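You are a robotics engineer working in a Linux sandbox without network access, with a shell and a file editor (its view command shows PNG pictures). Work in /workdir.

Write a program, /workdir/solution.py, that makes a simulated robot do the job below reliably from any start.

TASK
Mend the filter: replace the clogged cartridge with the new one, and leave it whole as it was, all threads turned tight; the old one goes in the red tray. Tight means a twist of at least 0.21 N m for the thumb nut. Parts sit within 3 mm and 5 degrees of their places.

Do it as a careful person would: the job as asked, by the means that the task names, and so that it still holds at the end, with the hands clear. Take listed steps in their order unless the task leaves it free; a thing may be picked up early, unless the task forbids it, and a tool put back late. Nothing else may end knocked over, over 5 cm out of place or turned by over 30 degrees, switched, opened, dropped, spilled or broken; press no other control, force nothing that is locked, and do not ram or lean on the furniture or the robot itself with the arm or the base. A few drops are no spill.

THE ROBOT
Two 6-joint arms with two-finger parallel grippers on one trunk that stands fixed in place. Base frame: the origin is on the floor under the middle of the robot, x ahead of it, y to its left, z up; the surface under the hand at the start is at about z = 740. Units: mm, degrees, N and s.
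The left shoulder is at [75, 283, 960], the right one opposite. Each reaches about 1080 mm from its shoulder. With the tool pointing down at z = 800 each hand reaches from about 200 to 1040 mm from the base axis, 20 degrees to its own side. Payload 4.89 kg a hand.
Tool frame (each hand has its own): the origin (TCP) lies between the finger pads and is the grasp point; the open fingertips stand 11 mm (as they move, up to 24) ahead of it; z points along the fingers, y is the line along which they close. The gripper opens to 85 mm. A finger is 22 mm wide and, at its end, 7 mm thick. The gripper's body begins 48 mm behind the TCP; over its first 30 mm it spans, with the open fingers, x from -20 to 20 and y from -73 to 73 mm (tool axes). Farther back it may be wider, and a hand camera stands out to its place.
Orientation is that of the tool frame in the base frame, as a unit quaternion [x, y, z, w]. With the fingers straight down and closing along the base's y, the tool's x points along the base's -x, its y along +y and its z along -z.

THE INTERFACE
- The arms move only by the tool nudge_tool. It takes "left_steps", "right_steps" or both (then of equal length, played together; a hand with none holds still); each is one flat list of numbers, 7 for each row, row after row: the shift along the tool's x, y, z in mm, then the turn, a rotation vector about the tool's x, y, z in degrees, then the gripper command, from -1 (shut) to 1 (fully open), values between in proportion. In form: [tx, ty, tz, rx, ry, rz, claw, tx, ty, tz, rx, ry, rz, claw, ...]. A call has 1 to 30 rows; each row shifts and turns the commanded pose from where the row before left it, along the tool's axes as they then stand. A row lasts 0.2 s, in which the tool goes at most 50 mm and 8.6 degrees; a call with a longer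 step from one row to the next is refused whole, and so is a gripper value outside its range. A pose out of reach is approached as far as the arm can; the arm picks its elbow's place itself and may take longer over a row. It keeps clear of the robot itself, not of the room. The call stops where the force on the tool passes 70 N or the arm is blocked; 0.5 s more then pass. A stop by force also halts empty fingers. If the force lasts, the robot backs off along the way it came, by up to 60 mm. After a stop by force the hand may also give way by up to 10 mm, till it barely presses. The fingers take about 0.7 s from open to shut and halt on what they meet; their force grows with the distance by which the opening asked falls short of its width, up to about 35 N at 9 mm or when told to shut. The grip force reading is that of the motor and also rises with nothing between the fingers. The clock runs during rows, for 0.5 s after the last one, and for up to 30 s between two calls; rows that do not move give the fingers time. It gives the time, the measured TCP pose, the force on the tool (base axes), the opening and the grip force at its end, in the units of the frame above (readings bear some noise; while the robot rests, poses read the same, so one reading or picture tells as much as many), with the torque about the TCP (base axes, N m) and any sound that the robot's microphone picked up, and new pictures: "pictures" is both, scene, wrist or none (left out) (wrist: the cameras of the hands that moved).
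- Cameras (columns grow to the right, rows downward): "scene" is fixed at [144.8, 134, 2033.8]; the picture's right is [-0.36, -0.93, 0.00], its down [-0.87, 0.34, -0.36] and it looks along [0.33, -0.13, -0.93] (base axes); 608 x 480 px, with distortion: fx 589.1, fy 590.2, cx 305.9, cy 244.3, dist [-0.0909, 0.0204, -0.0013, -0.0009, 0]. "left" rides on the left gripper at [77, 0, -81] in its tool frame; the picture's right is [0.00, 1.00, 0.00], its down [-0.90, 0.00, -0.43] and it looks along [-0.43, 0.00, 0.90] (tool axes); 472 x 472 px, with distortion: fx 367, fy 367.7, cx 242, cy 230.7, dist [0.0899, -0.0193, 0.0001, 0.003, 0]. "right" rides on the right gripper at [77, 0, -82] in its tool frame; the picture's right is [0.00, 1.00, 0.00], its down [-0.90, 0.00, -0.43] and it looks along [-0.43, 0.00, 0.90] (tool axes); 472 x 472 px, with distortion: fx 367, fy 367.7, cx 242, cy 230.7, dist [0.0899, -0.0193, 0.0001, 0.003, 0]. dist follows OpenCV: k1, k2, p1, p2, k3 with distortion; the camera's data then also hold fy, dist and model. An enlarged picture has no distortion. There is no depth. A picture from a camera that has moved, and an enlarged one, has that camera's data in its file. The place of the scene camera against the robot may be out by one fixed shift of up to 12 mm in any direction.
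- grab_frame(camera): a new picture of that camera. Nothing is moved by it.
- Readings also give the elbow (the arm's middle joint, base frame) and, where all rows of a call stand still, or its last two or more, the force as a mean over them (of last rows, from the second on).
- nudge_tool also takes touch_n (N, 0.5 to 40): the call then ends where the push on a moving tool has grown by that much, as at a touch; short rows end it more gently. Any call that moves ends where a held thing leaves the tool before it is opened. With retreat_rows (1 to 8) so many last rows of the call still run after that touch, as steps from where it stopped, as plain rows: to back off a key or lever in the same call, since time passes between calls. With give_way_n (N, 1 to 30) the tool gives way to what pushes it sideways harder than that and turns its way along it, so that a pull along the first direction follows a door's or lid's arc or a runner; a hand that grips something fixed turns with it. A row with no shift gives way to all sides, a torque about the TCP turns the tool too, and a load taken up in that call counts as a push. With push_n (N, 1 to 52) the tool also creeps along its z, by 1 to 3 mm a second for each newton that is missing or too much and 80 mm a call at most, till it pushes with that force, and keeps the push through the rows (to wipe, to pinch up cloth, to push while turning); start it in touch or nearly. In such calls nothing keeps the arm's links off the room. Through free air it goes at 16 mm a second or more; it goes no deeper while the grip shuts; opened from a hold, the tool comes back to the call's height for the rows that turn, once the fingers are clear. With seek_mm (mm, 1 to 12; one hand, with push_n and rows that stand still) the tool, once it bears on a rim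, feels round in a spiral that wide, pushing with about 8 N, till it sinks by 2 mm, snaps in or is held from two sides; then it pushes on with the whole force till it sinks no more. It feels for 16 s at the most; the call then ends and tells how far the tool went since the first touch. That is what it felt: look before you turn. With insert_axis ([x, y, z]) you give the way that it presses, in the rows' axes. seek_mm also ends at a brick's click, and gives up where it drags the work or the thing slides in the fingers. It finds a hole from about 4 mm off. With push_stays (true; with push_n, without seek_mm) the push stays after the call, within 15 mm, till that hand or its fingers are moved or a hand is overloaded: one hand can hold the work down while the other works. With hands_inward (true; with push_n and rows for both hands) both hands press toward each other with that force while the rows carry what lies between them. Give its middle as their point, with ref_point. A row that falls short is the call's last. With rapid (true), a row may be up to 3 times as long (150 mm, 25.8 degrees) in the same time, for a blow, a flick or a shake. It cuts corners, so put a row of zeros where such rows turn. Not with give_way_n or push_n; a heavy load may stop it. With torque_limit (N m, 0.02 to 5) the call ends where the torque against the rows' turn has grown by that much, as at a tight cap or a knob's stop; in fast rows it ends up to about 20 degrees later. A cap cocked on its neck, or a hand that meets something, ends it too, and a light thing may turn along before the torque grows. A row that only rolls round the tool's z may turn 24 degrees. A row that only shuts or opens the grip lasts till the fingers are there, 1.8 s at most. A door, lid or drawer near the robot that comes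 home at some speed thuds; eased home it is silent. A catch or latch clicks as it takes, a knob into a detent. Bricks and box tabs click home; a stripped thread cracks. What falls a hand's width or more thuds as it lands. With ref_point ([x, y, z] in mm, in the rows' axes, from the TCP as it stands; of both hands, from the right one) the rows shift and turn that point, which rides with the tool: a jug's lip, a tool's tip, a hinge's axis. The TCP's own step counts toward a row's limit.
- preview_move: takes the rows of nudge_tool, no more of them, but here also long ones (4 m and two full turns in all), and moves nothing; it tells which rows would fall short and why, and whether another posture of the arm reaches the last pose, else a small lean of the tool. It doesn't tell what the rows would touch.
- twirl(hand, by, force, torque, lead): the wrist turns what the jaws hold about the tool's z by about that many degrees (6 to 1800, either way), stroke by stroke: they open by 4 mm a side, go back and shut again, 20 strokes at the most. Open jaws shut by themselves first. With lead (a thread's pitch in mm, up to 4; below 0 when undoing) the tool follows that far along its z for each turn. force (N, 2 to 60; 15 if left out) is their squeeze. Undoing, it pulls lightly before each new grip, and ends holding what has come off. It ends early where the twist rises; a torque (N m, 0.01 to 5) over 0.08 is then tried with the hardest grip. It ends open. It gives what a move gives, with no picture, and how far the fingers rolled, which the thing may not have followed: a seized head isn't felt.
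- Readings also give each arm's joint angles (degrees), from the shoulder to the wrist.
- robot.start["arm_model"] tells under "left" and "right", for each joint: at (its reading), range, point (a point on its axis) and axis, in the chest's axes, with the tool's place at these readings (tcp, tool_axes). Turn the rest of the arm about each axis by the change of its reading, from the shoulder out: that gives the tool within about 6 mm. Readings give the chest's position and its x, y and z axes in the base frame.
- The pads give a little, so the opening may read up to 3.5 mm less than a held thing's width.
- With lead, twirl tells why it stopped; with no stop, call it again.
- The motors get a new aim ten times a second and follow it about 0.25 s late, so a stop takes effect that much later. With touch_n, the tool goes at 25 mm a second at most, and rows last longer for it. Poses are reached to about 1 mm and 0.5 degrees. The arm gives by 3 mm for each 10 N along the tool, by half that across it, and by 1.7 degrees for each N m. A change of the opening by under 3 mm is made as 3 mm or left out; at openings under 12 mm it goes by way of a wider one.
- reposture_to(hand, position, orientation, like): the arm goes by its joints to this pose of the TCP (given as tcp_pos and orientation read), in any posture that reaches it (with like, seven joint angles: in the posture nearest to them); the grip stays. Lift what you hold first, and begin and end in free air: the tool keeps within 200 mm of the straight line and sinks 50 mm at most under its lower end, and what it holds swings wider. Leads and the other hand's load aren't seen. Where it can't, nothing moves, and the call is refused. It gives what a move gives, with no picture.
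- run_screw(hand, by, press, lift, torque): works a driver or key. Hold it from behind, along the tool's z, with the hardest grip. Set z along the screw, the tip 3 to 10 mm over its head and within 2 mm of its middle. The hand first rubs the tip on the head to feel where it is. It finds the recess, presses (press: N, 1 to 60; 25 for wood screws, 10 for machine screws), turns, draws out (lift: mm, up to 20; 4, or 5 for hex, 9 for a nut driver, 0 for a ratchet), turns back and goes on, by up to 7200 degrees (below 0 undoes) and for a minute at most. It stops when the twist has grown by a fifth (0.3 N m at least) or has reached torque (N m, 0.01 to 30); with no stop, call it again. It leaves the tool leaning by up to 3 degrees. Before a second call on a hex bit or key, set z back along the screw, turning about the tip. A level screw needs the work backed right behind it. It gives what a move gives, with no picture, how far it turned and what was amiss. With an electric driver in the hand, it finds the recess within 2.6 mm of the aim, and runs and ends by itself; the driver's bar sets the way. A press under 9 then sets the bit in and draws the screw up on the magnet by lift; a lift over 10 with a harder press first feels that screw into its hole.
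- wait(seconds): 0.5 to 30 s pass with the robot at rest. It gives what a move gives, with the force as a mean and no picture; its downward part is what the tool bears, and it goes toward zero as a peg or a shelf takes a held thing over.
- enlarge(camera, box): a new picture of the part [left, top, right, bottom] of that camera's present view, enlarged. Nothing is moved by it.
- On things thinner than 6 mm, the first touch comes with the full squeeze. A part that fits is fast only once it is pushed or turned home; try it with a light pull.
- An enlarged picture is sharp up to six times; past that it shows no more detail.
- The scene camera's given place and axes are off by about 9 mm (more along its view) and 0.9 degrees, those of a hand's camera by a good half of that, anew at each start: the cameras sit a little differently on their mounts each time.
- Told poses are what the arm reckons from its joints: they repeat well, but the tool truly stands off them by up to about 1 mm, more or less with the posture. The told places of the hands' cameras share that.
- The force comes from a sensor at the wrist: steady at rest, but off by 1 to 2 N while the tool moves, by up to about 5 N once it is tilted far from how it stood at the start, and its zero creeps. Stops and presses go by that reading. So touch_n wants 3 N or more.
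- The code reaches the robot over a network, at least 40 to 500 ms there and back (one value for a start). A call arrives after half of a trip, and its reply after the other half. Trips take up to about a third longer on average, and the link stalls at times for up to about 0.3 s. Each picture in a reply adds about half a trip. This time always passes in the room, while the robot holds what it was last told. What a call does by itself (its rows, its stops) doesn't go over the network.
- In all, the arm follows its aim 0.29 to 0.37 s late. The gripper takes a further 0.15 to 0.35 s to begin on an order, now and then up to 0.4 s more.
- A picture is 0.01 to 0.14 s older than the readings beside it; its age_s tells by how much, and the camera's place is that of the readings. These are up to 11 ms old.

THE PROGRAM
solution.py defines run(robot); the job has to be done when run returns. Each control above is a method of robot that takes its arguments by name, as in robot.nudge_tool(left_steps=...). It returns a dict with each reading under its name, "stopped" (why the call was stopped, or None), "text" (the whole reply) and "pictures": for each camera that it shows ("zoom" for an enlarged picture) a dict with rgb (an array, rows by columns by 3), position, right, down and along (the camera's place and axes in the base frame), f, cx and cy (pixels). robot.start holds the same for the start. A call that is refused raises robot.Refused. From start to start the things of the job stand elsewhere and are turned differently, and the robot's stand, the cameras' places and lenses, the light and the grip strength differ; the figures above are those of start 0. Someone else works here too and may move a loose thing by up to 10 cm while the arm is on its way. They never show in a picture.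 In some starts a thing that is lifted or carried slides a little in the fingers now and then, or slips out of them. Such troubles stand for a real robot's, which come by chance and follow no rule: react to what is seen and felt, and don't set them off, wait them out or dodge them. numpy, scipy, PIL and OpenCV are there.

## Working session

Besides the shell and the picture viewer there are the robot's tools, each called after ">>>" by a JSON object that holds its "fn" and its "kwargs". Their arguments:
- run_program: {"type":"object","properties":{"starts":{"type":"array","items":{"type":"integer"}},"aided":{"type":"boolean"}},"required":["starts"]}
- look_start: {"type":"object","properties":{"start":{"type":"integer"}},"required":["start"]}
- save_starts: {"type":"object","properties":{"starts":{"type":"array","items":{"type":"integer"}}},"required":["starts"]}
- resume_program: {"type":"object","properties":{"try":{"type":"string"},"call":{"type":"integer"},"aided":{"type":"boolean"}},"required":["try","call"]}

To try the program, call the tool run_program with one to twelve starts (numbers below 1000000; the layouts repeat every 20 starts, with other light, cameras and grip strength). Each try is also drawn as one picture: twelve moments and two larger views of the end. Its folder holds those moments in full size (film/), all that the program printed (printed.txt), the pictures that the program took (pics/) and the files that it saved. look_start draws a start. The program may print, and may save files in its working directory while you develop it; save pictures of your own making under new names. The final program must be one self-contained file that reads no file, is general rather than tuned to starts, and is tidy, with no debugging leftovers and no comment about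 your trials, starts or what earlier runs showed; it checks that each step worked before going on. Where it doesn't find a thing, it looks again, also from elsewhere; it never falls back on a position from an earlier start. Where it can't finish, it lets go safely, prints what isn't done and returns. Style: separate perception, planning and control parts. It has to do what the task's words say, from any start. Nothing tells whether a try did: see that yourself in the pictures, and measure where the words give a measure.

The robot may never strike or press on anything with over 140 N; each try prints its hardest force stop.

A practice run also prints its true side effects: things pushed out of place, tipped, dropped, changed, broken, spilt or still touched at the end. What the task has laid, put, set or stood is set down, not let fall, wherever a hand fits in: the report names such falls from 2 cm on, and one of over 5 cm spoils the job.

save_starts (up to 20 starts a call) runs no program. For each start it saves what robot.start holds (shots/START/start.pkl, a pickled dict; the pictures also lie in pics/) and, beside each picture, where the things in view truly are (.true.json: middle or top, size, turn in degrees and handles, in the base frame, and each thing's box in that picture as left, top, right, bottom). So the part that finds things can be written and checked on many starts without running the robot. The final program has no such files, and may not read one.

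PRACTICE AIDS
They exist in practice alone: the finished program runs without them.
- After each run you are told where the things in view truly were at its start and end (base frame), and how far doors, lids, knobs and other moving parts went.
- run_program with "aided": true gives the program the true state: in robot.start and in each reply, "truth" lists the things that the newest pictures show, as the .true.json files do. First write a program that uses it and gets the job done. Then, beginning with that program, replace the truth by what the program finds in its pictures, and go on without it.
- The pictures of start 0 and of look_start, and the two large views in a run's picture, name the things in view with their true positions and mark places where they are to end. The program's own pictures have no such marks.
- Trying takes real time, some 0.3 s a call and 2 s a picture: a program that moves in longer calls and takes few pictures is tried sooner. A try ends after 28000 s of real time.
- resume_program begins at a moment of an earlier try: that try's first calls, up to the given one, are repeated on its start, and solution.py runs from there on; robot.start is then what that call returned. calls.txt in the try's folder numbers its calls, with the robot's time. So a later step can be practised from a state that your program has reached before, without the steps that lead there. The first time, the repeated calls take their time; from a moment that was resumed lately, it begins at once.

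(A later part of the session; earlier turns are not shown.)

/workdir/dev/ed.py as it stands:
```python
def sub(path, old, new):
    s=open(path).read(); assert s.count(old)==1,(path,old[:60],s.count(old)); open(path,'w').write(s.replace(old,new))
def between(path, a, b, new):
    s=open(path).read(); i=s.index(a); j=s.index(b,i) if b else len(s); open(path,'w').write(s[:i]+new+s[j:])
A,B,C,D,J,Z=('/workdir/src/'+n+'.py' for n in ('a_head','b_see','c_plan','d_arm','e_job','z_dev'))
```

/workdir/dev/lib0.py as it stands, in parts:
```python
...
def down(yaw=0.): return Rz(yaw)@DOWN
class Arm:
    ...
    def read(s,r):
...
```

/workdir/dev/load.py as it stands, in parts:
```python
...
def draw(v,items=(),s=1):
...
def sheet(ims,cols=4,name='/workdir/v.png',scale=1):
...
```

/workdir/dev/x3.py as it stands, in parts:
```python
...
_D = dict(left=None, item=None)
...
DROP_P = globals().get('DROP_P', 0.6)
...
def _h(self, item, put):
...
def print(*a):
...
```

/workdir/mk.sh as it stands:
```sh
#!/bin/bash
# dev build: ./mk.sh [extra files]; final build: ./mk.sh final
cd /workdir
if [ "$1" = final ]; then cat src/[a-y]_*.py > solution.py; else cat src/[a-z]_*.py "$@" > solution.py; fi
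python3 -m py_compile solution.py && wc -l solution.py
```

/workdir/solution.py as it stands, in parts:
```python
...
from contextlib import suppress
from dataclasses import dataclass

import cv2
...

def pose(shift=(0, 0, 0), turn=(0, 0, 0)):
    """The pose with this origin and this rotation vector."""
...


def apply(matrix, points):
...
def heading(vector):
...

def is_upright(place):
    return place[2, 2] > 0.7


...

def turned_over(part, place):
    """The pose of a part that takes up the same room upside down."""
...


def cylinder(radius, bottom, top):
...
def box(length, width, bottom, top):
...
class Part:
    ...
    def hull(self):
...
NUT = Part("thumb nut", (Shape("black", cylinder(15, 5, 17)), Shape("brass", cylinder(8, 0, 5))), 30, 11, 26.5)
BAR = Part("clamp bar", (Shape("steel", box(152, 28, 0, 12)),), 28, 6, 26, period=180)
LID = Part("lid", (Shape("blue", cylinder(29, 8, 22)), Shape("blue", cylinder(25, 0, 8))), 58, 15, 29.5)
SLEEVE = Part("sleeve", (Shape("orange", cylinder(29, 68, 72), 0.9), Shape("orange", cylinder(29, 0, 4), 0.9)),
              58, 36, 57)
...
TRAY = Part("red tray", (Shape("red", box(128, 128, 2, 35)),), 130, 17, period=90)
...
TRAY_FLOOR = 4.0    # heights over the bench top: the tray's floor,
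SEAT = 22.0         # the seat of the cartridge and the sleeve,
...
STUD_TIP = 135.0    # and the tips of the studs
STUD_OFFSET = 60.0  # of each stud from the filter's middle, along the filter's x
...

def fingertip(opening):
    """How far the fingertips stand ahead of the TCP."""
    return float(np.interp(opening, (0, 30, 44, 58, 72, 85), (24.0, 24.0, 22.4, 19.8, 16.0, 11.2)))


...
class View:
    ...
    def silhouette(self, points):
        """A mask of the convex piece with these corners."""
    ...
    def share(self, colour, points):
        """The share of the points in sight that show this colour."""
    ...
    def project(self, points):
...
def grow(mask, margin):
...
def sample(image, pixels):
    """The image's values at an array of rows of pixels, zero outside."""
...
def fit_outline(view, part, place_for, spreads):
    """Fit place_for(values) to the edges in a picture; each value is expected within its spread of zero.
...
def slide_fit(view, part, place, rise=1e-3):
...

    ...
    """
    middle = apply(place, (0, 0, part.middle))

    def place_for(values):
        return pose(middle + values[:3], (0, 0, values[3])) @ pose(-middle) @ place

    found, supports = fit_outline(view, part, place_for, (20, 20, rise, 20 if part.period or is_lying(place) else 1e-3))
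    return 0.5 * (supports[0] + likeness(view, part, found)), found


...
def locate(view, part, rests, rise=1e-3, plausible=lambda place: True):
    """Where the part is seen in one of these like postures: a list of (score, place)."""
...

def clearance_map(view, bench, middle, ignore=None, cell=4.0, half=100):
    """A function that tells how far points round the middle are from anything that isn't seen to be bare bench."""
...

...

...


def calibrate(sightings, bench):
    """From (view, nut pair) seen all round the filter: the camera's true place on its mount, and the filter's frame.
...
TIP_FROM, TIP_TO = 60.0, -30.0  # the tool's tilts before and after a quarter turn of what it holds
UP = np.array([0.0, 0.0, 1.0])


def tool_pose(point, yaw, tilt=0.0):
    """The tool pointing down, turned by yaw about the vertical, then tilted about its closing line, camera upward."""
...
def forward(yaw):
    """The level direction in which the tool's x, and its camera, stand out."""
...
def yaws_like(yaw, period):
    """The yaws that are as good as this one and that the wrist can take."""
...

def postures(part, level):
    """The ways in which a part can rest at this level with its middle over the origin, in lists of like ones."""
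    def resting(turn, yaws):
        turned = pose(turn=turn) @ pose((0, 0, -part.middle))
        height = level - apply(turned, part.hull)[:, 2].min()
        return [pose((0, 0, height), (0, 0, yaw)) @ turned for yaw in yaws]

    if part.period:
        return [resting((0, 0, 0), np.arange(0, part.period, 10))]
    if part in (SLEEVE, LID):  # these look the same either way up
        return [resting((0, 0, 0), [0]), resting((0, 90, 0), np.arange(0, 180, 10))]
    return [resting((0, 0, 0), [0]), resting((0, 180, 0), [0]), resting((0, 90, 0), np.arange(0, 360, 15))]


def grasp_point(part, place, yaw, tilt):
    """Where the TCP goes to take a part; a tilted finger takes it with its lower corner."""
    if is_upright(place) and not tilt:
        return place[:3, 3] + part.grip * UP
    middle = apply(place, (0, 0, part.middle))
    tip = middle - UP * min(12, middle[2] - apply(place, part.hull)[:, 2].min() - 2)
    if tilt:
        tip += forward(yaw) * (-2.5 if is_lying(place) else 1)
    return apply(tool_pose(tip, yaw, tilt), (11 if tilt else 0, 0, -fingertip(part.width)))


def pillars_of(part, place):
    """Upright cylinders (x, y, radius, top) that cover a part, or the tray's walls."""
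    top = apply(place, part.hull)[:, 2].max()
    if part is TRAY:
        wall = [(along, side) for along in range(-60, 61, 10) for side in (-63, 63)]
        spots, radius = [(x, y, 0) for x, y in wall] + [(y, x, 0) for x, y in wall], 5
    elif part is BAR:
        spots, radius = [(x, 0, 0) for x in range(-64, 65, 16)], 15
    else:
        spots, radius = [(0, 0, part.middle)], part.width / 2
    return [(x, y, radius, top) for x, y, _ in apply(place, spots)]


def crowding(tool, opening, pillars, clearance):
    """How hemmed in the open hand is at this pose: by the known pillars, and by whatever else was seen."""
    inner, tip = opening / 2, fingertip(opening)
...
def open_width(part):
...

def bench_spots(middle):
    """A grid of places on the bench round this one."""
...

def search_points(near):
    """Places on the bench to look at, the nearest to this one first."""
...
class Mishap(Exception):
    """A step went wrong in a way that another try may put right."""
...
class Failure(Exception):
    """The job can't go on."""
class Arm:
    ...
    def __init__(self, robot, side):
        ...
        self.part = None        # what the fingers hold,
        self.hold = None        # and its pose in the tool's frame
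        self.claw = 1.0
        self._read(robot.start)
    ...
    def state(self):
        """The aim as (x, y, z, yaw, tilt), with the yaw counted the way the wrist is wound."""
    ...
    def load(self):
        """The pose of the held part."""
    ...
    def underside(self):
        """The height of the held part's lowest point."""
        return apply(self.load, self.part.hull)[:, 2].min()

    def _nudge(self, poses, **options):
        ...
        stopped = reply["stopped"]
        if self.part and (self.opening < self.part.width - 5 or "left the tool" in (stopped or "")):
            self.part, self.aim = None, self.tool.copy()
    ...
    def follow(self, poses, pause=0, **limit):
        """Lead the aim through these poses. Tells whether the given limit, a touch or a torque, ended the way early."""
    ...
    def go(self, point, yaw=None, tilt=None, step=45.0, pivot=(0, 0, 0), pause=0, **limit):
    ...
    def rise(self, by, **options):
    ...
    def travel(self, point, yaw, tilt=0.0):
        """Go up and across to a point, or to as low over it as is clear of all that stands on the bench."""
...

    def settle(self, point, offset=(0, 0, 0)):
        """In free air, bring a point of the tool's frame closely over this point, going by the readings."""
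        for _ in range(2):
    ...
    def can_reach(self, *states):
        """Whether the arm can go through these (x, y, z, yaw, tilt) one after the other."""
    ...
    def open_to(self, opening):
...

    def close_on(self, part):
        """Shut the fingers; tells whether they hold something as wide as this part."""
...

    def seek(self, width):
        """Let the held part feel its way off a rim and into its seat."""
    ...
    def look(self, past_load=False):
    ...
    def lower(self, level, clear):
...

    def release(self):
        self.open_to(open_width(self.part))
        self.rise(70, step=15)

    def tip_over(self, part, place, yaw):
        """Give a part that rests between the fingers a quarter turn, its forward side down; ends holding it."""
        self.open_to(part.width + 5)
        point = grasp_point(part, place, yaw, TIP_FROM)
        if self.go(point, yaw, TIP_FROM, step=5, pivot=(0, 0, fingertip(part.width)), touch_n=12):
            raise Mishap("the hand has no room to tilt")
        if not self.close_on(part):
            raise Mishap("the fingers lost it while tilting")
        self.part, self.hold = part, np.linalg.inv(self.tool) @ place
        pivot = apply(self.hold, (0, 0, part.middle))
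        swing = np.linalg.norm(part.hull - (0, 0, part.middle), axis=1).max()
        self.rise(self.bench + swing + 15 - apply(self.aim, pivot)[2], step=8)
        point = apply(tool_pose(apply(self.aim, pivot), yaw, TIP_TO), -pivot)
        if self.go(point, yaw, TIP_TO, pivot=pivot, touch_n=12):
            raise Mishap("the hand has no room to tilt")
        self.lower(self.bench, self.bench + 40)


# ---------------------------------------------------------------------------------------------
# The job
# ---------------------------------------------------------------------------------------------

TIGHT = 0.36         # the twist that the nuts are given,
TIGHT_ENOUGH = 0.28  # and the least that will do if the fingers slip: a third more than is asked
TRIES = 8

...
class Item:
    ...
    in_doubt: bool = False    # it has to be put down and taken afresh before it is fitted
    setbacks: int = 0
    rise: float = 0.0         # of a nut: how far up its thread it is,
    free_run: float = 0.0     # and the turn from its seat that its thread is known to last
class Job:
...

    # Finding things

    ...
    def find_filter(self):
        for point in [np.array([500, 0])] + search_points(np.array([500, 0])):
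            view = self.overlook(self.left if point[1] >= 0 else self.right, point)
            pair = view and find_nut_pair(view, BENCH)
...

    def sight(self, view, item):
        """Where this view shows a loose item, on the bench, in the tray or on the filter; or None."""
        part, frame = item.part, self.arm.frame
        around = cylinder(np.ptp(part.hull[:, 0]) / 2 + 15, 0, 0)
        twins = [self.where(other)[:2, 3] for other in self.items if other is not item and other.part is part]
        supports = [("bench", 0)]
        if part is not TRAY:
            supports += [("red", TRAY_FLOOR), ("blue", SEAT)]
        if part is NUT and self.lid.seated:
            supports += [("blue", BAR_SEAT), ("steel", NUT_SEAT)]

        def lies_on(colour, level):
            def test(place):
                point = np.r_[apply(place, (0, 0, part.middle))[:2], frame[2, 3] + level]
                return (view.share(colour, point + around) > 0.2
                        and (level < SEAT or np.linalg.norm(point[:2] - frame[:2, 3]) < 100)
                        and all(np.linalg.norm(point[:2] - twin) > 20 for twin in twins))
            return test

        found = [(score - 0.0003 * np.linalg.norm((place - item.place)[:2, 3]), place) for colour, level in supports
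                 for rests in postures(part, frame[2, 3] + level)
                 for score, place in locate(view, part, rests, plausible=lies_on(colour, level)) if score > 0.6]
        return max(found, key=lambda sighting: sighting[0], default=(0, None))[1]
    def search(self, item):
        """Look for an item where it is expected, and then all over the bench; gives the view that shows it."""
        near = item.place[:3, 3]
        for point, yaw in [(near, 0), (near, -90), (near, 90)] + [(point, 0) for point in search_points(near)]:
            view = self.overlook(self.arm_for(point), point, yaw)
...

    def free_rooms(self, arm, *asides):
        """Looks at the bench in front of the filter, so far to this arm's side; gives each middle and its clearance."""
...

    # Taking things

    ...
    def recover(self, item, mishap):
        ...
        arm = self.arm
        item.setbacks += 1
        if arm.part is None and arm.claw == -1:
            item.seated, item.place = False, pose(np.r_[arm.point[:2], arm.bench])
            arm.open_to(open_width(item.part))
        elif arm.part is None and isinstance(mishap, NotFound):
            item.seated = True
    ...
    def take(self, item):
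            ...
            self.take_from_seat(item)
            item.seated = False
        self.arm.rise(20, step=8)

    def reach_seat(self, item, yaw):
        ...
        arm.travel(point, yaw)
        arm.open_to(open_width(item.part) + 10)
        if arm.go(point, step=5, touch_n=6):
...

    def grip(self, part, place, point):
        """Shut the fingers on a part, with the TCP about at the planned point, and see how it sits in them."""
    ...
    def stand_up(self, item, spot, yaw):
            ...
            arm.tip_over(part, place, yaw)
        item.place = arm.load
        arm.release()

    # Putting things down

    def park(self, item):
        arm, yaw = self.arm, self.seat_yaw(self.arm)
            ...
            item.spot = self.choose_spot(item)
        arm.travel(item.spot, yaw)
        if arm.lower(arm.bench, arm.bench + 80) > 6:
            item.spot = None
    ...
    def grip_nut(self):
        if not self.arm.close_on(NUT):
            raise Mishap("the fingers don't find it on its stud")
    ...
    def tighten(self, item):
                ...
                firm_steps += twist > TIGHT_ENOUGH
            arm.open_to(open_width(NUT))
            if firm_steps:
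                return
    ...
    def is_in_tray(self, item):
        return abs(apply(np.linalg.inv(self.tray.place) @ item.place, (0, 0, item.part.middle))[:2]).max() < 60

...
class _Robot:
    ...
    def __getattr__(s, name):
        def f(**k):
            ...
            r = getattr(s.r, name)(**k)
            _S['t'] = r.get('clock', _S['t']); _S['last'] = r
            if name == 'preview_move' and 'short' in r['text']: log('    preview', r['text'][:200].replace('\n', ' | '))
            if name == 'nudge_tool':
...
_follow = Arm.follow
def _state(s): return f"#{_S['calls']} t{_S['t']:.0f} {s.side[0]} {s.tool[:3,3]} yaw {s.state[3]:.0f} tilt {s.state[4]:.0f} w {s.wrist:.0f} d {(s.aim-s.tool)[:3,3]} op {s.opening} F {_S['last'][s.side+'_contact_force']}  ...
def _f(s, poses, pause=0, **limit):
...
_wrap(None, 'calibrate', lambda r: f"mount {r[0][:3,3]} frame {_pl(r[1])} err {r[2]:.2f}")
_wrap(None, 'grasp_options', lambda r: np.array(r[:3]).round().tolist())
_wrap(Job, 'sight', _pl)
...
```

View /workdir/v.png

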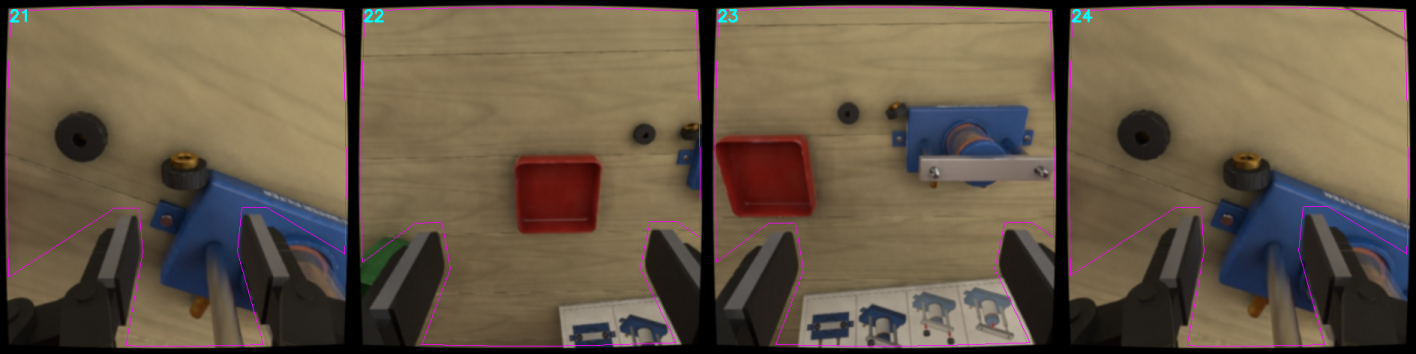

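```bash
cd /workdir && cp -r src src_bak_015 && PYTHONPATH=dev python3 - <<'EOF'
from ed import *
# ---- head
between(A,'def is_upright','def turned_over','''def lean(place):
    """The angle between a thing's own z and the vertical."""
    return math.degrees(math.acos(np.clip(place[2, 2], -1, 1)))


def is_upright(place):
    return lean(place) < 12


def is_inverted(place):
    return lean(place) > 168


def is_lying(place):
    return abs(lean(place) - 90) < 12


''')
sub(A,'''

def fingertip(''','''
# The convex pieces of the filter's fixed base: its plate, lugs, nipples, collar and posts. Then those of the tray.
BASE_PIECES = [box(170, 100, 0, SEAT), box(206, 26, 0, 6), box(72, 26, 0, 18) - (0, 63, 0), cylinder(35, 0, 28),
               *(cylinder(7, 0, STUD_TIP) + (side * STUD_OFFSET, 0, 0) for side in (-1, 1))]
TRAY_PIECES = [box(130, 130, 0, TRAY_FLOOR),
               *(apply(pose(turn=(0, 0, yaw)), box(5, 130, 0, 35) + (62.5, 0, 0)) for yaw in (0, 90, 180, 270))]


def middle_of(part, place):
    return apply(place, (0, 0, part.middle))


def bottom_of(part, place):
    return apply(place, part.hull)[:, 2].min()


def fingertip(''')
sub(A,'''def pose(shift''','''UP = np.array([0.0, 0.0, 1.0])


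def pose(shift''')
sub(A,'''-----


UP =''','''-----

UP =''')
sub(C,'UP = np.array([0.0, 0.0, 1.0])\n','')
# ---- perception
between(B,'def clearance_map','def calibrate','''class Relief:
    """A height map of the bench round a point: the known solids, and as something tall whatever else a view shows."""
    CELL, SIZE, TALL = 2.0, 441, 200.0

    def __init__(self, view, bench, middle, solids, ignore=()):
        self.corner = middle[:2] - self.CELL * (self.SIZE // 2)
        steps = np.arange(self.SIZE) * self.CELL
        pixels = view.project(np.dstack(np.meshgrid(self.corner[0] + steps, self.corner[1] + steps, [bench])))
        bare = cv2.medianBlur(view.masks["bench"], 7)
        known = np.max([view.silhouette(solid) for solid in [*solids, *ignore]], axis=0)
        strange = cv2.medianBlur(view.seen & (1 - (bare | grow(known, 8))), 11)
        heights = (self.TALL * (sample(strange, pixels) > 0.5)).astype(np.float32)
        for solid in sorted(solids, key=lambda solid: solid[:, 2].max()):
            cv2.fillConvexPoly(heights, cv2.convexHull(self._cells(solid)), solid[:, 2].max() - bench)
        self.heights = np.where(grow(heights, 1) > 0, bench + grow(heights, 1), 0)
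        self.distances = self.CELL * cv2.distanceTransform(sample(bare, pixels).astype(np.uint8), cv2.DIST_L2, 5)

    def _cells(self, points):
        return np.round((points[..., :2] - self.corner) / self.CELL).astype(np.int32)

    def _read(self, image, points):
        cells = np.clip(self._cells(points), 0, self.SIZE - 1)
        return image[cells[..., 1], cells[..., 0]]

    def room(self, points):
        """How far points are from anything that isn't seen to be bare bench."""
        return self._read(self.distances, points)

    def clash(self, points):
        """How far a set of points would have to be raised to clear what stands on the bench."""
        return np.maximum(0, (self._read(self.heights, points) + 2 - points[..., 2]).max(-1))


''')
sub(B,'''    middle = apply(place, (0, 0, part.middle))

    def place_for(values):
        return pose(middle + values[:3], (0, 0, values[3])) @ pose(-middle) @ place

    found, supports = fit_outline(view, part, place_for, (20, 20, rise, 20 if part.period or is_lying(place) else 1e-3))
''','''    middle = middle_of(part, place)
    turn = 1e-3 if not part.period and (is_upright(place) or is_inverted(place)) else 20

    def place_for(values):
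        return pose(middle + values[:3], (0, 0, values[3])) @ pose(-middle) @ place

    found, supports = fit_outline(view, part, place_for, (20, 20, rise, turn))
''')
# ---- planning
between(C,'def postures',None,'''def postures(part, level):
    """The ways in which a part can rest at this level with its middle over the origin, in lists of like ones."""
    def resting(turn, yaws):
        turned = pose(turn=turn) @ pose((0, 0, -part.middle))
        return [pose((0, 0, level - bottom_of(part, turned)), (0, 0, yaw)) @ turned for yaw in yaws]

    if part is TRAY:
        return [resting((0, 0, 0), range(0, 90, 10))]
    if part is BAR:
        return [resting((0, 0, 0), range(0, 180, 10)), resting((90, 0, 0), range(0, 180, 5))]
    if part in (SLEEVE, LID):  # these look the same either way up
        return [resting((0, 0, 0), [0]), resting((0, 90, 0), range(0, 180, 10))]
    return [resting((0, 0, 0), [0]), resting((0, 180, 0), [0]), resting((0, 90, 0), range(0, 360, 15))]


def hand_points(opening):
    """Points on the hand's surface, in the tool's frame; those behind the fingers lie a little proud of it."""
    inner, tip = opening / 2, fingertip(opening)
    flank = [(inner, tip), (inner + 7, tip), (inner + 12, tip - 22), (inner + 19, tip - 34), (inner + 27, -28)]
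    fingers = [(x, side * y, z) for x in (-11, 0, 11) for y, z in flank for side in (-1, 1)]
    body = [(x, y, -45) for x in range(-24, 25, 12) for y in range(-78, 79, 12)]
    camera = [(x, y, -58) for x in range(36, 109, 12) for y in range(-24, 25, 12)]
    wrist = [cylinder(44 if z < 170 else 62, -z, -z - 12)[::2] for z in range(76, 340, 24)]
    return np.concatenate([fingers, body, camera, *wrist])


@dataclass(frozen=True, eq=False)
class Grasp:
    point: np.ndarray  # of the TCP
    yaw: float
    tilt: float
    width: float       # of the part between the fingers
    opening: float     # of the fingers on their way down
    plain: bool        # it takes an upright part from above, the way it is needed for fitting

    def is_like(self, other):
        return max(np.linalg.norm(self.point - other.point), abs(self.yaw - other.yaw), abs(self.tilt - other.tilt)) < 12


def plan_grasp(part, place, yaw, tilt=0.0, margin=16.0, shift=0.0):
    """The grasp of a part at this yaw and tilt, shifted forward so far; a tilted finger takes it with its lower corner."""
    if is_upright(place) and not tilt and not shift:
        return Grasp(place[:3, 3] + part.grip * UP, yaw, tilt, part.width, part.width + margin, True)
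    middle, across = middle_of(part, place), tool_pose((0, 0, 0), yaw)[:3, 1]
    spread = (apply(place, part.hull) - middle) @ across
    tip = middle + across * (spread.min() + spread.max()) / 2 - UP * min(12, middle[2] - bottom_of(part, place) - 2)
    tip += forward(yaw) * (shift + np.sign(tilt) * (-2.5 if is_lying(place) else 1))
    width = np.ptp(spread)
    point = apply(tool_pose(tip, yaw, tilt), (11 * np.sign(tilt), 0, -fingertip(width)))
    return Grasp(point, yaw, tilt, width, min(85, width + margin), False)


def grasp_options(part, place, wanted, relief, failed):
    """The ways to take a part, the best first. A lying one is best taken by its sides, with its underside forward."""
    if part is BAR:
        yaws = yaws_like(heading(place[:3, 0]), 180)
    elif is_upright(place) or is_inverted(place):
        yaws = yaws_like(wanted, 15)
    else:
        wanted = heading(place[:3, 2])
        yaws = yaws_like(wanted, 90 if is_lying(place) else 180)
    options = []
    for yaw, tilt, margin, shift in product(yaws, (0, 25, -25, 45), (16, 7), (0, -40, 40) if part is BAR else [0]):
        grasp = plan_grasp(part, place, yaw, tilt, margin, shift)
        clash = relief.clash(apply(tool_pose(grasp.point, yaw, tilt), hand_points(grasp.opening)))
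        cost = 30 * math.log1p(clash / 3) + 0.08 * abs(yaw - wanted) + 0.6 * abs(tilt) + 0.4 * abs(shift) - 0.6 * margin
        cost += 12 * (abs(grasp.width - part.width) > 1.5) + 80 * sum(map(grasp.is_like, failed))
        options.append((cost, grasp))
    return [grasp for _, grasp in sorted(options, key=lambda option: option[0])]


def bench_spots(middle):
    """A grid of places on the bench round this one."""
    spots = np.array([middle + (ahead, aside, 0) for ahead in range(-110, 131, 10) for aside in range(-250, 251, 10)])
    return spots[spots[:, 0] > 345]


def parking_spots(part, middle, yaw, relief):
    """Free places for a part that leave room for the hand, the best first."""
    spots = bench_spots(middle)
    length = np.ptp(part.hull[:, 0]) - part.width
    spine = np.linspace(-length / 2, length / 2, 5)[:, None] * forward(yaw)
    room = relief.room(spots[:, None] + spine).min(1) - part.width / 2
    clash = relief.clash(spots[:, None] + apply(tool_pose((part.grip - 8) * UP, yaw), hand_points(85)))
    merit = np.minimum(room, 55) - 0.1 * np.linalg.norm(spots - middle - (90, 0, 0), axis=1)
    return [spots[k] for k in np.argsort(-merit) if room[k] > 20 and not clash[k]]


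def turning_spots(middle, relief):
    """Places and yaws where the hand has room to swing sideways for a quarter turn, the best first."""
    spots = bench_spots(middle)
    options = []
    for yaw in (-90, 90, -115, 115):
        swept = np.concatenate([apply(tool_pose(10 * UP, yaw, tilt), hand_points(85)[::3] * (1.2, 1.2, 1))
                                for tilt in (TIP_FROM, 0, TIP_TO)])
        clash = relief.clash(spots[:, None] + swept)
        room = relief.room(spots[:, None] + np.linspace(-60, 40, 5)[:, None] * forward(yaw)).min(1)
        merit = np.minimum(room, 75) - 0.05 * np.linalg.norm(spots - middle, axis=1) - 0.1 * abs(yaw)
        options += [(merit[k], spots[k], yaw) for k in np.flatnonzero((room > 50) & (clash == 0))]
    return [option[1:] for option in sorted(options, key=lambda option: -option[0])]


def search_views(near):
    """Places on the bench to look at, each with a yaw: first this one from three sides, then ever farther from it."""
    views = [(np.array([x, y]), yaw) for y in range(-600, 601, 240)
             for x, yaw in ((370, 0), (370, math.copysign(90, y)), (580, 0), (780, 0))]
    return [(near, yaw) for yaw in (0, -90, 90)] + sorted(views, key=lambda view: np.linalg.norm(view[0] - near[:2]))
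''')
sub(A,'from dataclasses import dataclass\n','from dataclasses import dataclass, field\nfrom itertools import product\n')
# ---- arm
sub(D,"        self.hold = None        # and its pose in the tool's frame\n","        self.hold = None        # its pose in the tool's frame,\n        self.width = 0.0        # and their opening round it\n")
sub(D,"        return apply(self.load, self.part.hull)[:, 2].min()","        return bottom_of(self.part, self.load)")
sub(D,"self.opening < self.part.width - 5","self.opening < self.width - 7")
between(D,'    def settle','        """In free','''    def carry(self, point, yaw):
        """Bring the load's middle over a point, with the tool tilted as it is."""
        tilt = round(self.state[4] / 5) * 5
        self.travel(point - apply(tool_pose((0, 0, 0), yaw, tilt), middle_of(self.part, self.hold)) * (1, 1, 0), yaw, tilt)

    def settle(self, point, offset=(0, 0, 0)):
''')
between(D,'    def close_on','    def seek','''    def close_on(self, width, slack=4.0):
        """Shut the fingers; tells whether they hold something about as wide as this."""
        self.claw = -1.0
        self.follow([self.aim])
        self.width = self.opening
        return -slack < self.opening - width < slack - 1.5

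''')
between(D,'    def release',None,'''    def release(self):
        self.open_to(self.width + 16)
        self.rise(70, step=15)

    def knock_over(self):
        """Let go of a part that stands on its edge, and push it over with one finger."""
        top = apply(self.load, self.part.hull)[:, 2].max()
        self.open_to(72)
        self.rise(top - 7 + fingertip(72) - self.tool[2, 3], step=5)
        self.go(self.point + 48 * self.aim[:3, 1] * (1, 1, 0), step=4, touch_n=10)
        self.rise(70, step=15)

    def tip_over(self, part, place, yaw):
        """Give a part that rests between the fingers a quarter turn, its forward side down; ends holding it."""
        self.open_to(part.width + 5)
        point = plan_grasp(part, place, yaw, TIP_FROM).point
        if self.go(point, yaw, TIP_FROM, step=5, pivot=(0, 0, fingertip(part.width)), touch_n=12):
            raise Mishap("the hand has no room to tilt")
        if not self.close_on(part.width):
            raise Mishap("the fingers lost it while tilting")
        self.part, self.hold = part, np.linalg.inv(self.tool) @ place
        pivot = middle_of(part, self.hold)
        swing = np.linalg.norm(part.hull - part.middle * UP, axis=1).max()
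        self.rise(self.bench + swing + 15 - apply(self.aim, pivot)[2], step=8)
        point = apply(tool_pose(apply(self.aim, pivot), yaw, TIP_TO), -pivot)
        if self.go(point, yaw, TIP_TO, pivot=pivot, touch_n=12):
            raise Mishap("the hand has no room to tilt")
        self.lower(self.bench, self.bench + 40)
''')
# ---- job
sub(J,'TRIES = 8','TRIES = 12')
sub(J,"    setbacks: int = 0\n","    failed: list = field(default_factory=list)  # grasps that didn't get it\n")
sub(J,"        item.setbacks += 1\n","")
between(J,'    def pillars','    # Finding things','''    def solids(self, without):
        """The convex pieces of all that is known to stand on the bench."""
        result = [apply(self.arm.frame, piece) for piece in BASE_PIECES]
        for item in self.items:
            if item is not without and self.where(item) is not None:
                result += [apply(self.where(item), piece)
                           for piece in (TRAY_PIECES if item is self.tray else [item.part.hull])]
        return result

''')
sub(J,'''        for point in [np.array([500, 0])] + search_points(np.array([500, 0])):
            view = self.overlook(self.left if point[1] >= 0 else self.right, point)''','''        for point, yaw in search_views(np.array([500, 0])):
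            view = self.overlook(self.left if point[1] >= 0 else self.right, point, yaw)''')
between(J,'    def sight','    def search','''    def sight(self, view, item):
        """Where this view shows a loose item, on the bench or else on top of something; or None."""
        part, bench = item.part, self.arm.bench
        twins = [self.where(other)[:3, 3] for other in self.items if other is not item and other.part is part]
        around = cylinder(np.ptp(part.hull[:, 0]) / 2 + 15, 0, 0)
        supports = [] if item is self.tray else [solid for solid in self.solids(item) if np.ptp(solid, axis=0)[:2].min() > 20]

        def best_on(level, is_borne):
            def plausible(place):
                point = np.r_[middle_of(part, place)[:2], level]
                return is_borne(point) and all(np.linalg.norm((point - twin)[:2]) > 20 for twin in twins)

            return [(score - 0.0003 * np.linalg.norm((place - item.place)[:2, 3]), place) for rests in postures(part, level)
                    for score, place in locate(view, part, rests, plausible=plausible) if score > 0.6]

        found = best_on(bench, lambda point: view.share("bench", point + around) > 0.2)
        if all(score < 0.8 for score, _ in found):
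            for solid in supports:
                found += best_on(solid[:, 2].max(), lambda point: is_over(point, solid))
        return max(found, key=lambda sighting: sighting[0], default=(0, None))[1]

''')
sub(J,'''        near = item.place[:3, 3]
        for point, yaw in [(near, 0), (near, -90), (near, 90)] + [(point, 0) for point in search_points(near)]:''','''        for point, yaw in search_views(item.place[:3, 3]):''')
between(J,'    def free_rooms','    # Taking things','''    def free_rooms(self, item, *asides):
        """Looks at the bench in front of the filter, so far to the arm's side; gives each middle and its relief."""
        arm = self.arm
        for aside in asides:
            middle = arm.frame[:3, 3] + (-90, aside * arm.outward, 0)
            view = self.overlook(arm, middle)
            if view is not None:
                own = [] if item.seated else [apply(item.place, item.part.hull)]
                yield middle, Relief(view, arm.bench, middle, self.solids(item), own)

    def choose_spot(self, item):
        arm, yaw = self.arm, self.seat_yaw(self.arm)
        for middle, relief in self.free_rooms(item, 130, 380, -150):
            for spot in parking_spots(item.part, middle, yaw, relief)[:40:4]:
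                if arm.can_reach((*spot + item.part.grip * UP, yaw, 0)):
                    return spot
        raise Failure(f"there is no room to put the {item.part.name} down")

    def choose_turning_spot(self, item):
        for middle, relief in self.free_rooms(item, 330, 130, -200):
            for spot, yaw in turning_spots(middle, relief)[:200:10]:
                if self.arm.can_reach(*((*spot + 25 * UP, yaw, tilt) for tilt in (0, TIP_FROM, TIP_TO))):
                    return spot, yaw
        raise Failure(f"there is no room to stand the {item.part.name} up")

''')
sub(J,"                own = [] if item.seated else [apply(item.place, item.part.hull)]\n","                own = [apply(self.where(item), item.part.hull)]\n")
sub(J,"            arm.open_to(open_width(item.part))\n        elif","            arm.open_to(item.part.width + 16)\n        elif")
sub(J,"arm.open_to(open_width(item.part) + 10)","arm.open_to(item.part.width + 26)")
between(J,'    def grip(self','    # Putting things down','''    def grip(self, part, place, grasp):
        """Shut the fingers on a part, with the hand about at the planned grasp, and see how it sits in them."""
        arm = self.arm
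        if not arm.close_on(grasp.width, 4 if grasp.plain else 10):
            raise Mishap("the fingers missed it")
        arm.part, arm.hold = part, np.linalg.inv(tool_pose(grasp.point, grasp.yaw, grasp.tilt)) @ place
        arm.hold = pose(apply(np.linalg.inv(arm.tool), grasp.point) * (1, 0, 1)) @ arm.hold
        arm.regauge(forward(grasp.yaw), (0, -5, 5))

    def take_from_seat(self, item):
        if item.part is NUT:
            self.unscrew(item)
        else:
            grasp = plan_grasp(item.part, self.where(item), self.seat_yaw(self.arm))
            self.reach_seat(item, grasp.yaw)
            self.grip(item.part, self.where(item), grasp)

    def choose_grasp(self, item, relief):
        options = grasp_options(item.part, item.place, self.seat_yaw(self.arm), relief, item.failed)
        return next((grasp for grasp in options[:24] if self.arm.can_reach((*grasp.point, grasp.yaw, grasp.tilt))), options[0])

    def approach(self, item, view):
        """Look at a loose item closely and bring the open hand over it; gives the grasp to take it with."""
        part, rough = item.part, middle_of(item.part, item.place)
        arm = self.use(self.arm_for(rough))
        relief = Relief(view, arm.bench, rough, self.solids(item), [apply(item.place, part.hull)])
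        yaw = self.choose_grasp(item, relief).yaw
        hover = rough + (part.grip - part.middle + 75) * UP
        hover += relief.clash(apply(tool_pose(hover - 10 * UP, yaw), hand_points(85))) * UP
        arm.travel(hover, yaw)
        arm.open_to(85)
        if arm.go(hover, step=5, touch_n=6):
            raise Mishap("the hand met something on its way down")
        place = self.sight(arm.look(), item)
        if place is not None:
            item.place = place
        if place is None or np.linalg.norm((middle_of(part, place) - rough)[:2]) > 25:
            raise Mishap("it isn't where it was seen")
        grasp = self.choose_grasp(item, relief)
        if grasp.tilt or abs(grasp.yaw - yaw) > 20:
            arm.travel(grasp.point, grasp.yaw, grasp.tilt)
        arm.open_to(grasp.opening)
        if part is LID and is_upright(place):
            self.feel_lid(grasp)
        return plan_grasp(part, item.place, grasp.yaw, grasp.tilt) if is_inverted(item.place) else grasp

    def descend(self, item, grasp, short=0.0):
        """Lower the open hand till it is this far short of a grasp; a touch near the end is let pass."""
        arm, point = self.arm, grasp.point + short * UP
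        item.failed.append(grasp)
        arm.go(np.r_[point[:2], arm.point[2]], grasp.yaw, grasp.tilt, step=10)
        if arm.go(point, step=5, touch_n=6):
            if arm.point[2] > point[2] + 5:
                raise Mishap("the hand met something on its way down")
            arm.rise(1.5)

    def feel_lid(self, grasp):
        """Pinch the lid at its very top: if it is narrow there, it lies upside down."""
        arm = self.arm
        self.descend(self.lid, grasp, 14 if grasp.tilt else 7.5)
        if not arm.close_on(LID.width):
            if arm.opening < LID.width - 13:
                raise Mishap("the fingers missed it")
            self.lid.place = turned_over(LID, self.lid.place)
        self.lid.failed.pop()
        arm.open_to(grasp.opening)

    def pick(self, item, grasp):
        self.descend(item, grasp)
        self.grip(item.part, item.place, grasp)
        item.failed.pop()
        self.arm.rise(20, step=8)

    def take_loose(self, item):
        """Take an item from where it is seen, unless that is its seat.

        One that has toppled, or that is hemmed in, is first brought into the open and stood up.
        """
        part = item.part
        for _ in range(6):
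            view = self.search(item)
            if np.linalg.norm(item.place[:2, 3] - apply(self.arm.frame, item.seat)[:2]) < 6 and is_upright(item.place):
                item.seated = item.in_doubt = True
                return
            grasp = self.approach(item, view)
            if grasp.plain:
                item.in_doubt = item.place[2, 3] > self.arm.bench + 10
                self.pick(item, grasp)
                return
            print(f"The {part.name} has to be brought into the open or stood up.")
            if can_be_tipped(part, item.place, grasp.yaw):
                spot, yaw = self.choose_turning_spot(item)
                self.pick(item, self.approach(item, self.search(item)))
                self.stand_up(item, spot, yaw)
            else:
                self.pick(item, grasp)
                self.park(item)
        raise Mishap("it doesn't stand up")

    def stand_up(self, item, spot, yaw):
        arm, part = self.arm, item.part
        arm.carry(spot, yaw)
        arm.lower(arm.bench, arm.bench + 30)
        for _ in range(2):
            place = pose((arm.bench - arm.underside) * UP) @ arm.load
            if not can_be_tipped(part, place, yaw) or place[:3, 2] @ forward(yaw) > 0.5:
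                break
            arm.tip_over(part, place, yaw)
        item.place = arm.load
        arm.release()

''')
sub(J,'''            item.seated = False
        self.arm.rise(20, step=8)
''','''            item.seated, item.place = False, self.arm.load
            self.arm.rise(20, step=8)
''')
sub(C,'def bench_spots','''def can_be_tipped(part, place, yaw):
    """Whether a toppled part, held at this yaw, can be stood up by quarter turns about the fingers' closing line."""
    return part is not BAR and (is_inverted(place) or (is_lying(place) and abs(place[:3, 2] @ forward(yaw)) > 0.9))


def bench_spots''')
sub(A,'def fingertip(','''def is_over(point, solid):
    """Whether a point lies over a convex solid, or nearly."""
    return cv2.pointPolygonTest(cv2.convexHull(solid[:, :2].astype(np.float32)), tuple(map(float, point[:2])), True) > -5


def fingertip(''')
sub(J,"        arm.travel(item.spot, yaw)\n","        arm.carry(item.spot, yaw)\n")
sub(J,'''        item.place = arm.load
        arm.release()
        if self.sight(arm.look(), item) is None:
            raise Mishap("it isn't seen where it was put down")
''','''        item.place = arm.load
        if item.part is BAR and is_lying(item.place):
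            arm.knock_over()
        else:
            arm.release()
''')
sub(J,"if not self.arm.close_on(NUT):","if not self.arm.close_on(NUT.width):")
sub(J,"            arm.open_to(open_width(NUT))\n","            arm.open_to(NUT.width + 16)\n")
sub(J,"apply(np.linalg.inv(self.tray.place) @ item.place, (0, 0, item.part.middle))","middle_of(item.part, np.linalg.inv(self.tray.place) @ item.place)")
sub(Z,"_wrap(None, 'grasp_options', lambda r: np.array(r[:3]).round().tolist())","_wrap(Job, 'choose_grasp', lambda g: f'yaw {g.yaw:.0f} tilt {g.tilt} width {g.width:.0f} open {g.opening:.0f} plain {g.plain}')")
sub(Z,"_S['last'] = r\n","_S['last'] = r if name == 'grab_frame' else _S.get('last')\n            if 'left_contact_force' in r: _S['read'] = r\n")
s=open(Z).read().replace("_S['last'][s.side","_S['read'][s.side").replace("_S['last']['stopped']","_S['read']['stopped']"); open(Z,'w').write(s)
EOF
cat >> dev/x3.py <<'EOF'
def _hh(self, item, put):
    try: _h(self, item, put)
    except Failure as f:
        if not globals().get('SKIP'): raise
        log('## FAILED', f); builtins.print('FAILED', f); _D['left'] = None
        with suppress(Mishap, Failure): self.let_go()
        item.seated = False
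        if item.place is None: item.place = pose((900, 900, 740))
    else: log('## HANDLED', item.part.name)
Job.handle = _hh
EOF
cat > dev/x4.py <<'EOF'

# dev: only the taking apart and the new cartridge, every part dropped
SKIP = True; DROP_P = 1.0; TRIES = 6
_steps = Job.steps
Job.steps = lambda self: _steps(self)[:8]
EOF
./mk.sh dev/x3.py dev/x4.py; python3 -m pyflakes solution.py 2>/dev/null | head; grep -n "open_width\|grasp_point\|pillars\|search_points\|clearance_map" src/*.py
cd dev; cat > t2.py <<'EOF'
from load import *
class FakeArm: pass
def job_for(v,X,Y,seated=('nut1','bar','lid','sleeve','old')):
    j=Job.__new__(Job); R=type('R',(),dict(start=pickle.load(open('/workdir/shots/5/start.pkl','rb'))))
    Job.__init__(j,R); j.right.frame=j.left.frame=pose((X,Y,740),(0,0,90)); j.tray.place=pose((X+55,Y-300,738)); return j
if __name__=='__main__':
    v=view('/workdir/runs/015_start5/v020'); j=job_for(v,483,-50)
    a,b=j.nuts; a.seated=b.seated=False; a.place=pose((441,-220,740)); b.place=pose((372,-170,740))
    t=time.time(); p=j.sight(v,b); print(p[:3,3],lean(p),time.time()-t)
    t=time.time(); r=Relief(v,740,p[:3,3],j.solids(b),[apply(p,NUT.hull)]); o=grasp_options(NUT,p,90,r,[]); print(time.time()-t)
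    for g in o[:6]: print(g,r.clash(apply(tool_pose(g.point,g.yaw,g.tilt),hand_points(g.opening))))
    v2=view('/workdir/runs/015_start5/v022'); m=np.array([393,-380,740.]); t=time.time(); r2=Relief(v2,740,m,j.solids(b),[apply(p,NUT.hull)]); print(turning_spots(m,r2)[:2],parking_spots(BAR,m,90,r2)[:2],time.time()-t)
    sheet([cv2.resize(cv2.applyColorMap(np.clip(x.heights-735,0,255).astype(np.uint8),cv2.COLORMAP_JET),(472,472)) for x in (r,r2)]+[draw(v),draw(v2)],scale=.7)
EOF
python3 t2.py
```

```text
1530 solution.py
[ 426.31 -153.73  755.  ] 90.0 2.149388551712036
0.09366178512573242
Grasp(point=array([ 436.47, -149.52,  767.  ]), yaw=22.507448627574146, tilt=0, width=np.float64(30.0), opening=np.float64(46.0), plain=False) 19.028571655048154
Grasp(point=array([ 436.47, -149.52,  767.  ]), yaw=22.507448627574146, tilt=0, width=np.float64(30.0), opening=np.float64(37.0), plain=False) 20.20000022647673
Grasp(point=array([ 434.  , -150.54,  769.4 ]), yaw=22.507448627574146, tilt=-25, width=np.float64(30.0), opening=np.float64(46.0), plain=False) 14.564478281456672
Grasp(point=array([ 434.  , -150.54,  769.4 ]), yaw=22.507448627574146, tilt=-25, width=np.float64(30.0), opening=np.float64(37.0), plain=False) 15.626153117699687
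Grasp(point=array([ 438.63, -161.28,  767.75]), yaw=-67.49255137242585, tilt=45, width=np.float64(17.00000000000005), opening=np.float64(33.00000000000005), plain=False) 12.979389022732107
Grasp(point=array([ 438.63, -161.28,  767.75]), yaw=-67.49255137242585, tilt=45, width=np.float64(17.00000000000005), opening=np.float64(24.00000000000005), plain=False) 13.221825633424714
[(array([ 393., -390.,  740.]), -90), (array([ 373., -380.,  740.]), -90)] [array([ 403., -380.,  740.]), array([ 403., -390.,  740.])] 0.21358585357666016
```

View /workdir/v.png

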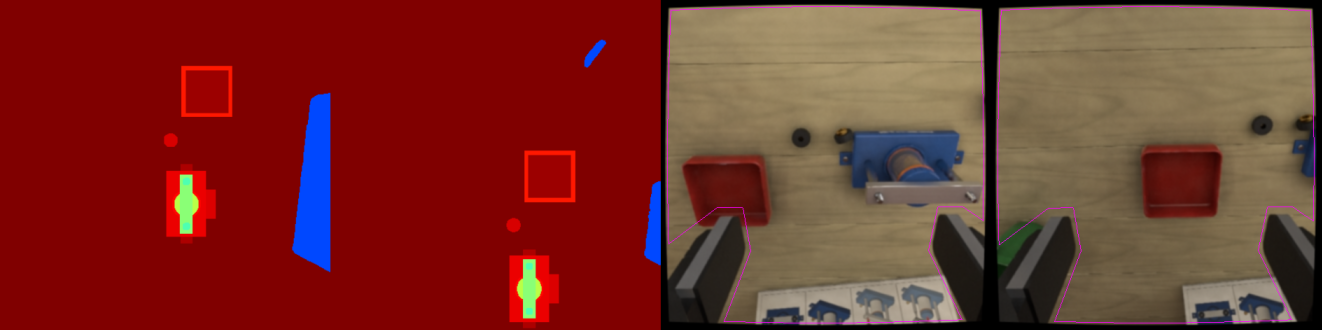

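```bash
cd /workdir && PYTHONPATH=dev python3 - <<'EOF'
from ed import *
between(C,'def plan_grasp','    middle, across','''def plan_grasp(part, place, yaw, tilt=0, margin=16, shift=0, depth=12):
    """The grasp of a part at this yaw and tilt, shifted forward so far, with the fingertips so deep below its middle.

    A tilted finger takes it with its lower corner.
    """
    if is_upright(place) and (tilt, shift, depth) == (0, 0, 12):
        return Grasp(place[:3, 3] + part.grip * UP, yaw, tilt, part.width, part.width + margin, True)
''')
sub(C,"UP * min(12, middle[2]","UP * min(depth, middle[2]")
between(C,'    options = []\n    for yaw, tilt, margin','        options.append((cost','''    options = []
    for yaw, tilt, margin, shift, depth in product(yaws, (0, 25, -25, 45), (16, 7), (0, -1, 1), (12, 3)):
        grasp = plan_grasp(part, place, yaw, tilt, margin, shift * (40 if part is BAR else 7), depth)
        clash = relief.clash(apply(tool_pose(grasp.point, yaw, tilt), hand_points(round(grasp.opening))))
        cost = 40 * math.log1p(clash / 2) + 0.08 * abs(yaw - wanted) + 0.6 * abs(tilt) + 12 * abs(shift) - margin - depth
        cost += 12 * (abs(grasp.width - part.width) > 1.5) + 80 * sum(map(grasp.is_like, failed))
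''')
sub(C,'def hand_points','@lru_cache\ndef hand_points')
sub(A,'from itertools','from functools import lru_cache\nfrom itertools')
sub(C,"abs(self.tilt - other.tilt)) < 12","abs(self.tilt - other.tilt)) < 6")
EOF
./mk.sh dev/x3.py dev/x4.py; cd dev; python3 t2.py | cut -c1-200
```

```text
1535 solution.py
[ 426.31 -153.73  755.  ] 90.0 2.213452100753784
0.06272196769714355
Grasp(point=array([ 427.53, -153.22,  778.4 ]), yaw=22.507448627574146, tilt=-25, width=np.float64(30.0), opening=np.float64(46.0), plain=False) 0.9156774023090293
Grasp(point=array([ 441.31, -167.74,  776.75]), yaw=-67.49255137242585, tilt=45, width=np.float64(17.00000000000005), opening=np.float64(33.00000000000005), plain=False) 0.0
Grasp(point=array([ 441.31, -167.74,  776.75]), yaw=-67.49255137242585, tilt=45, width=np.float64(17.00000000000005), opening=np.float64(24.00000000000005), plain=False) 0.0
Grasp(point=array([ 434.  , -150.54,  778.4 ]), yaw=22.507448627574146, tilt=-25, width=np.float64(30.0), opening=np.float64(46.0), plain=False) 5.5644782814566724
Grasp(point=array([ 436.47, -149.52,  776.  ]), yaw=22.507448627574146, tilt=0, width=np.float64(30.0), opening=np.float64(46.0), plain=False) 10.028571655048154
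Grasp(point=array([ 437.86, -159.41,  778.4 ]), yaw=-67.49255137242585, tilt=25, width=np.float64(17.00000000000005), opening=np.float64(33.00000000000005), plain=False) 2.391664369768705
[(array([ 393., -390.,  740.]), -90), (array([ 373., -380.,  740.]), -90)] [array([ 403., -380.,  740.]), array([ 403., -390.,  740.])] 0.18832802772521973
```

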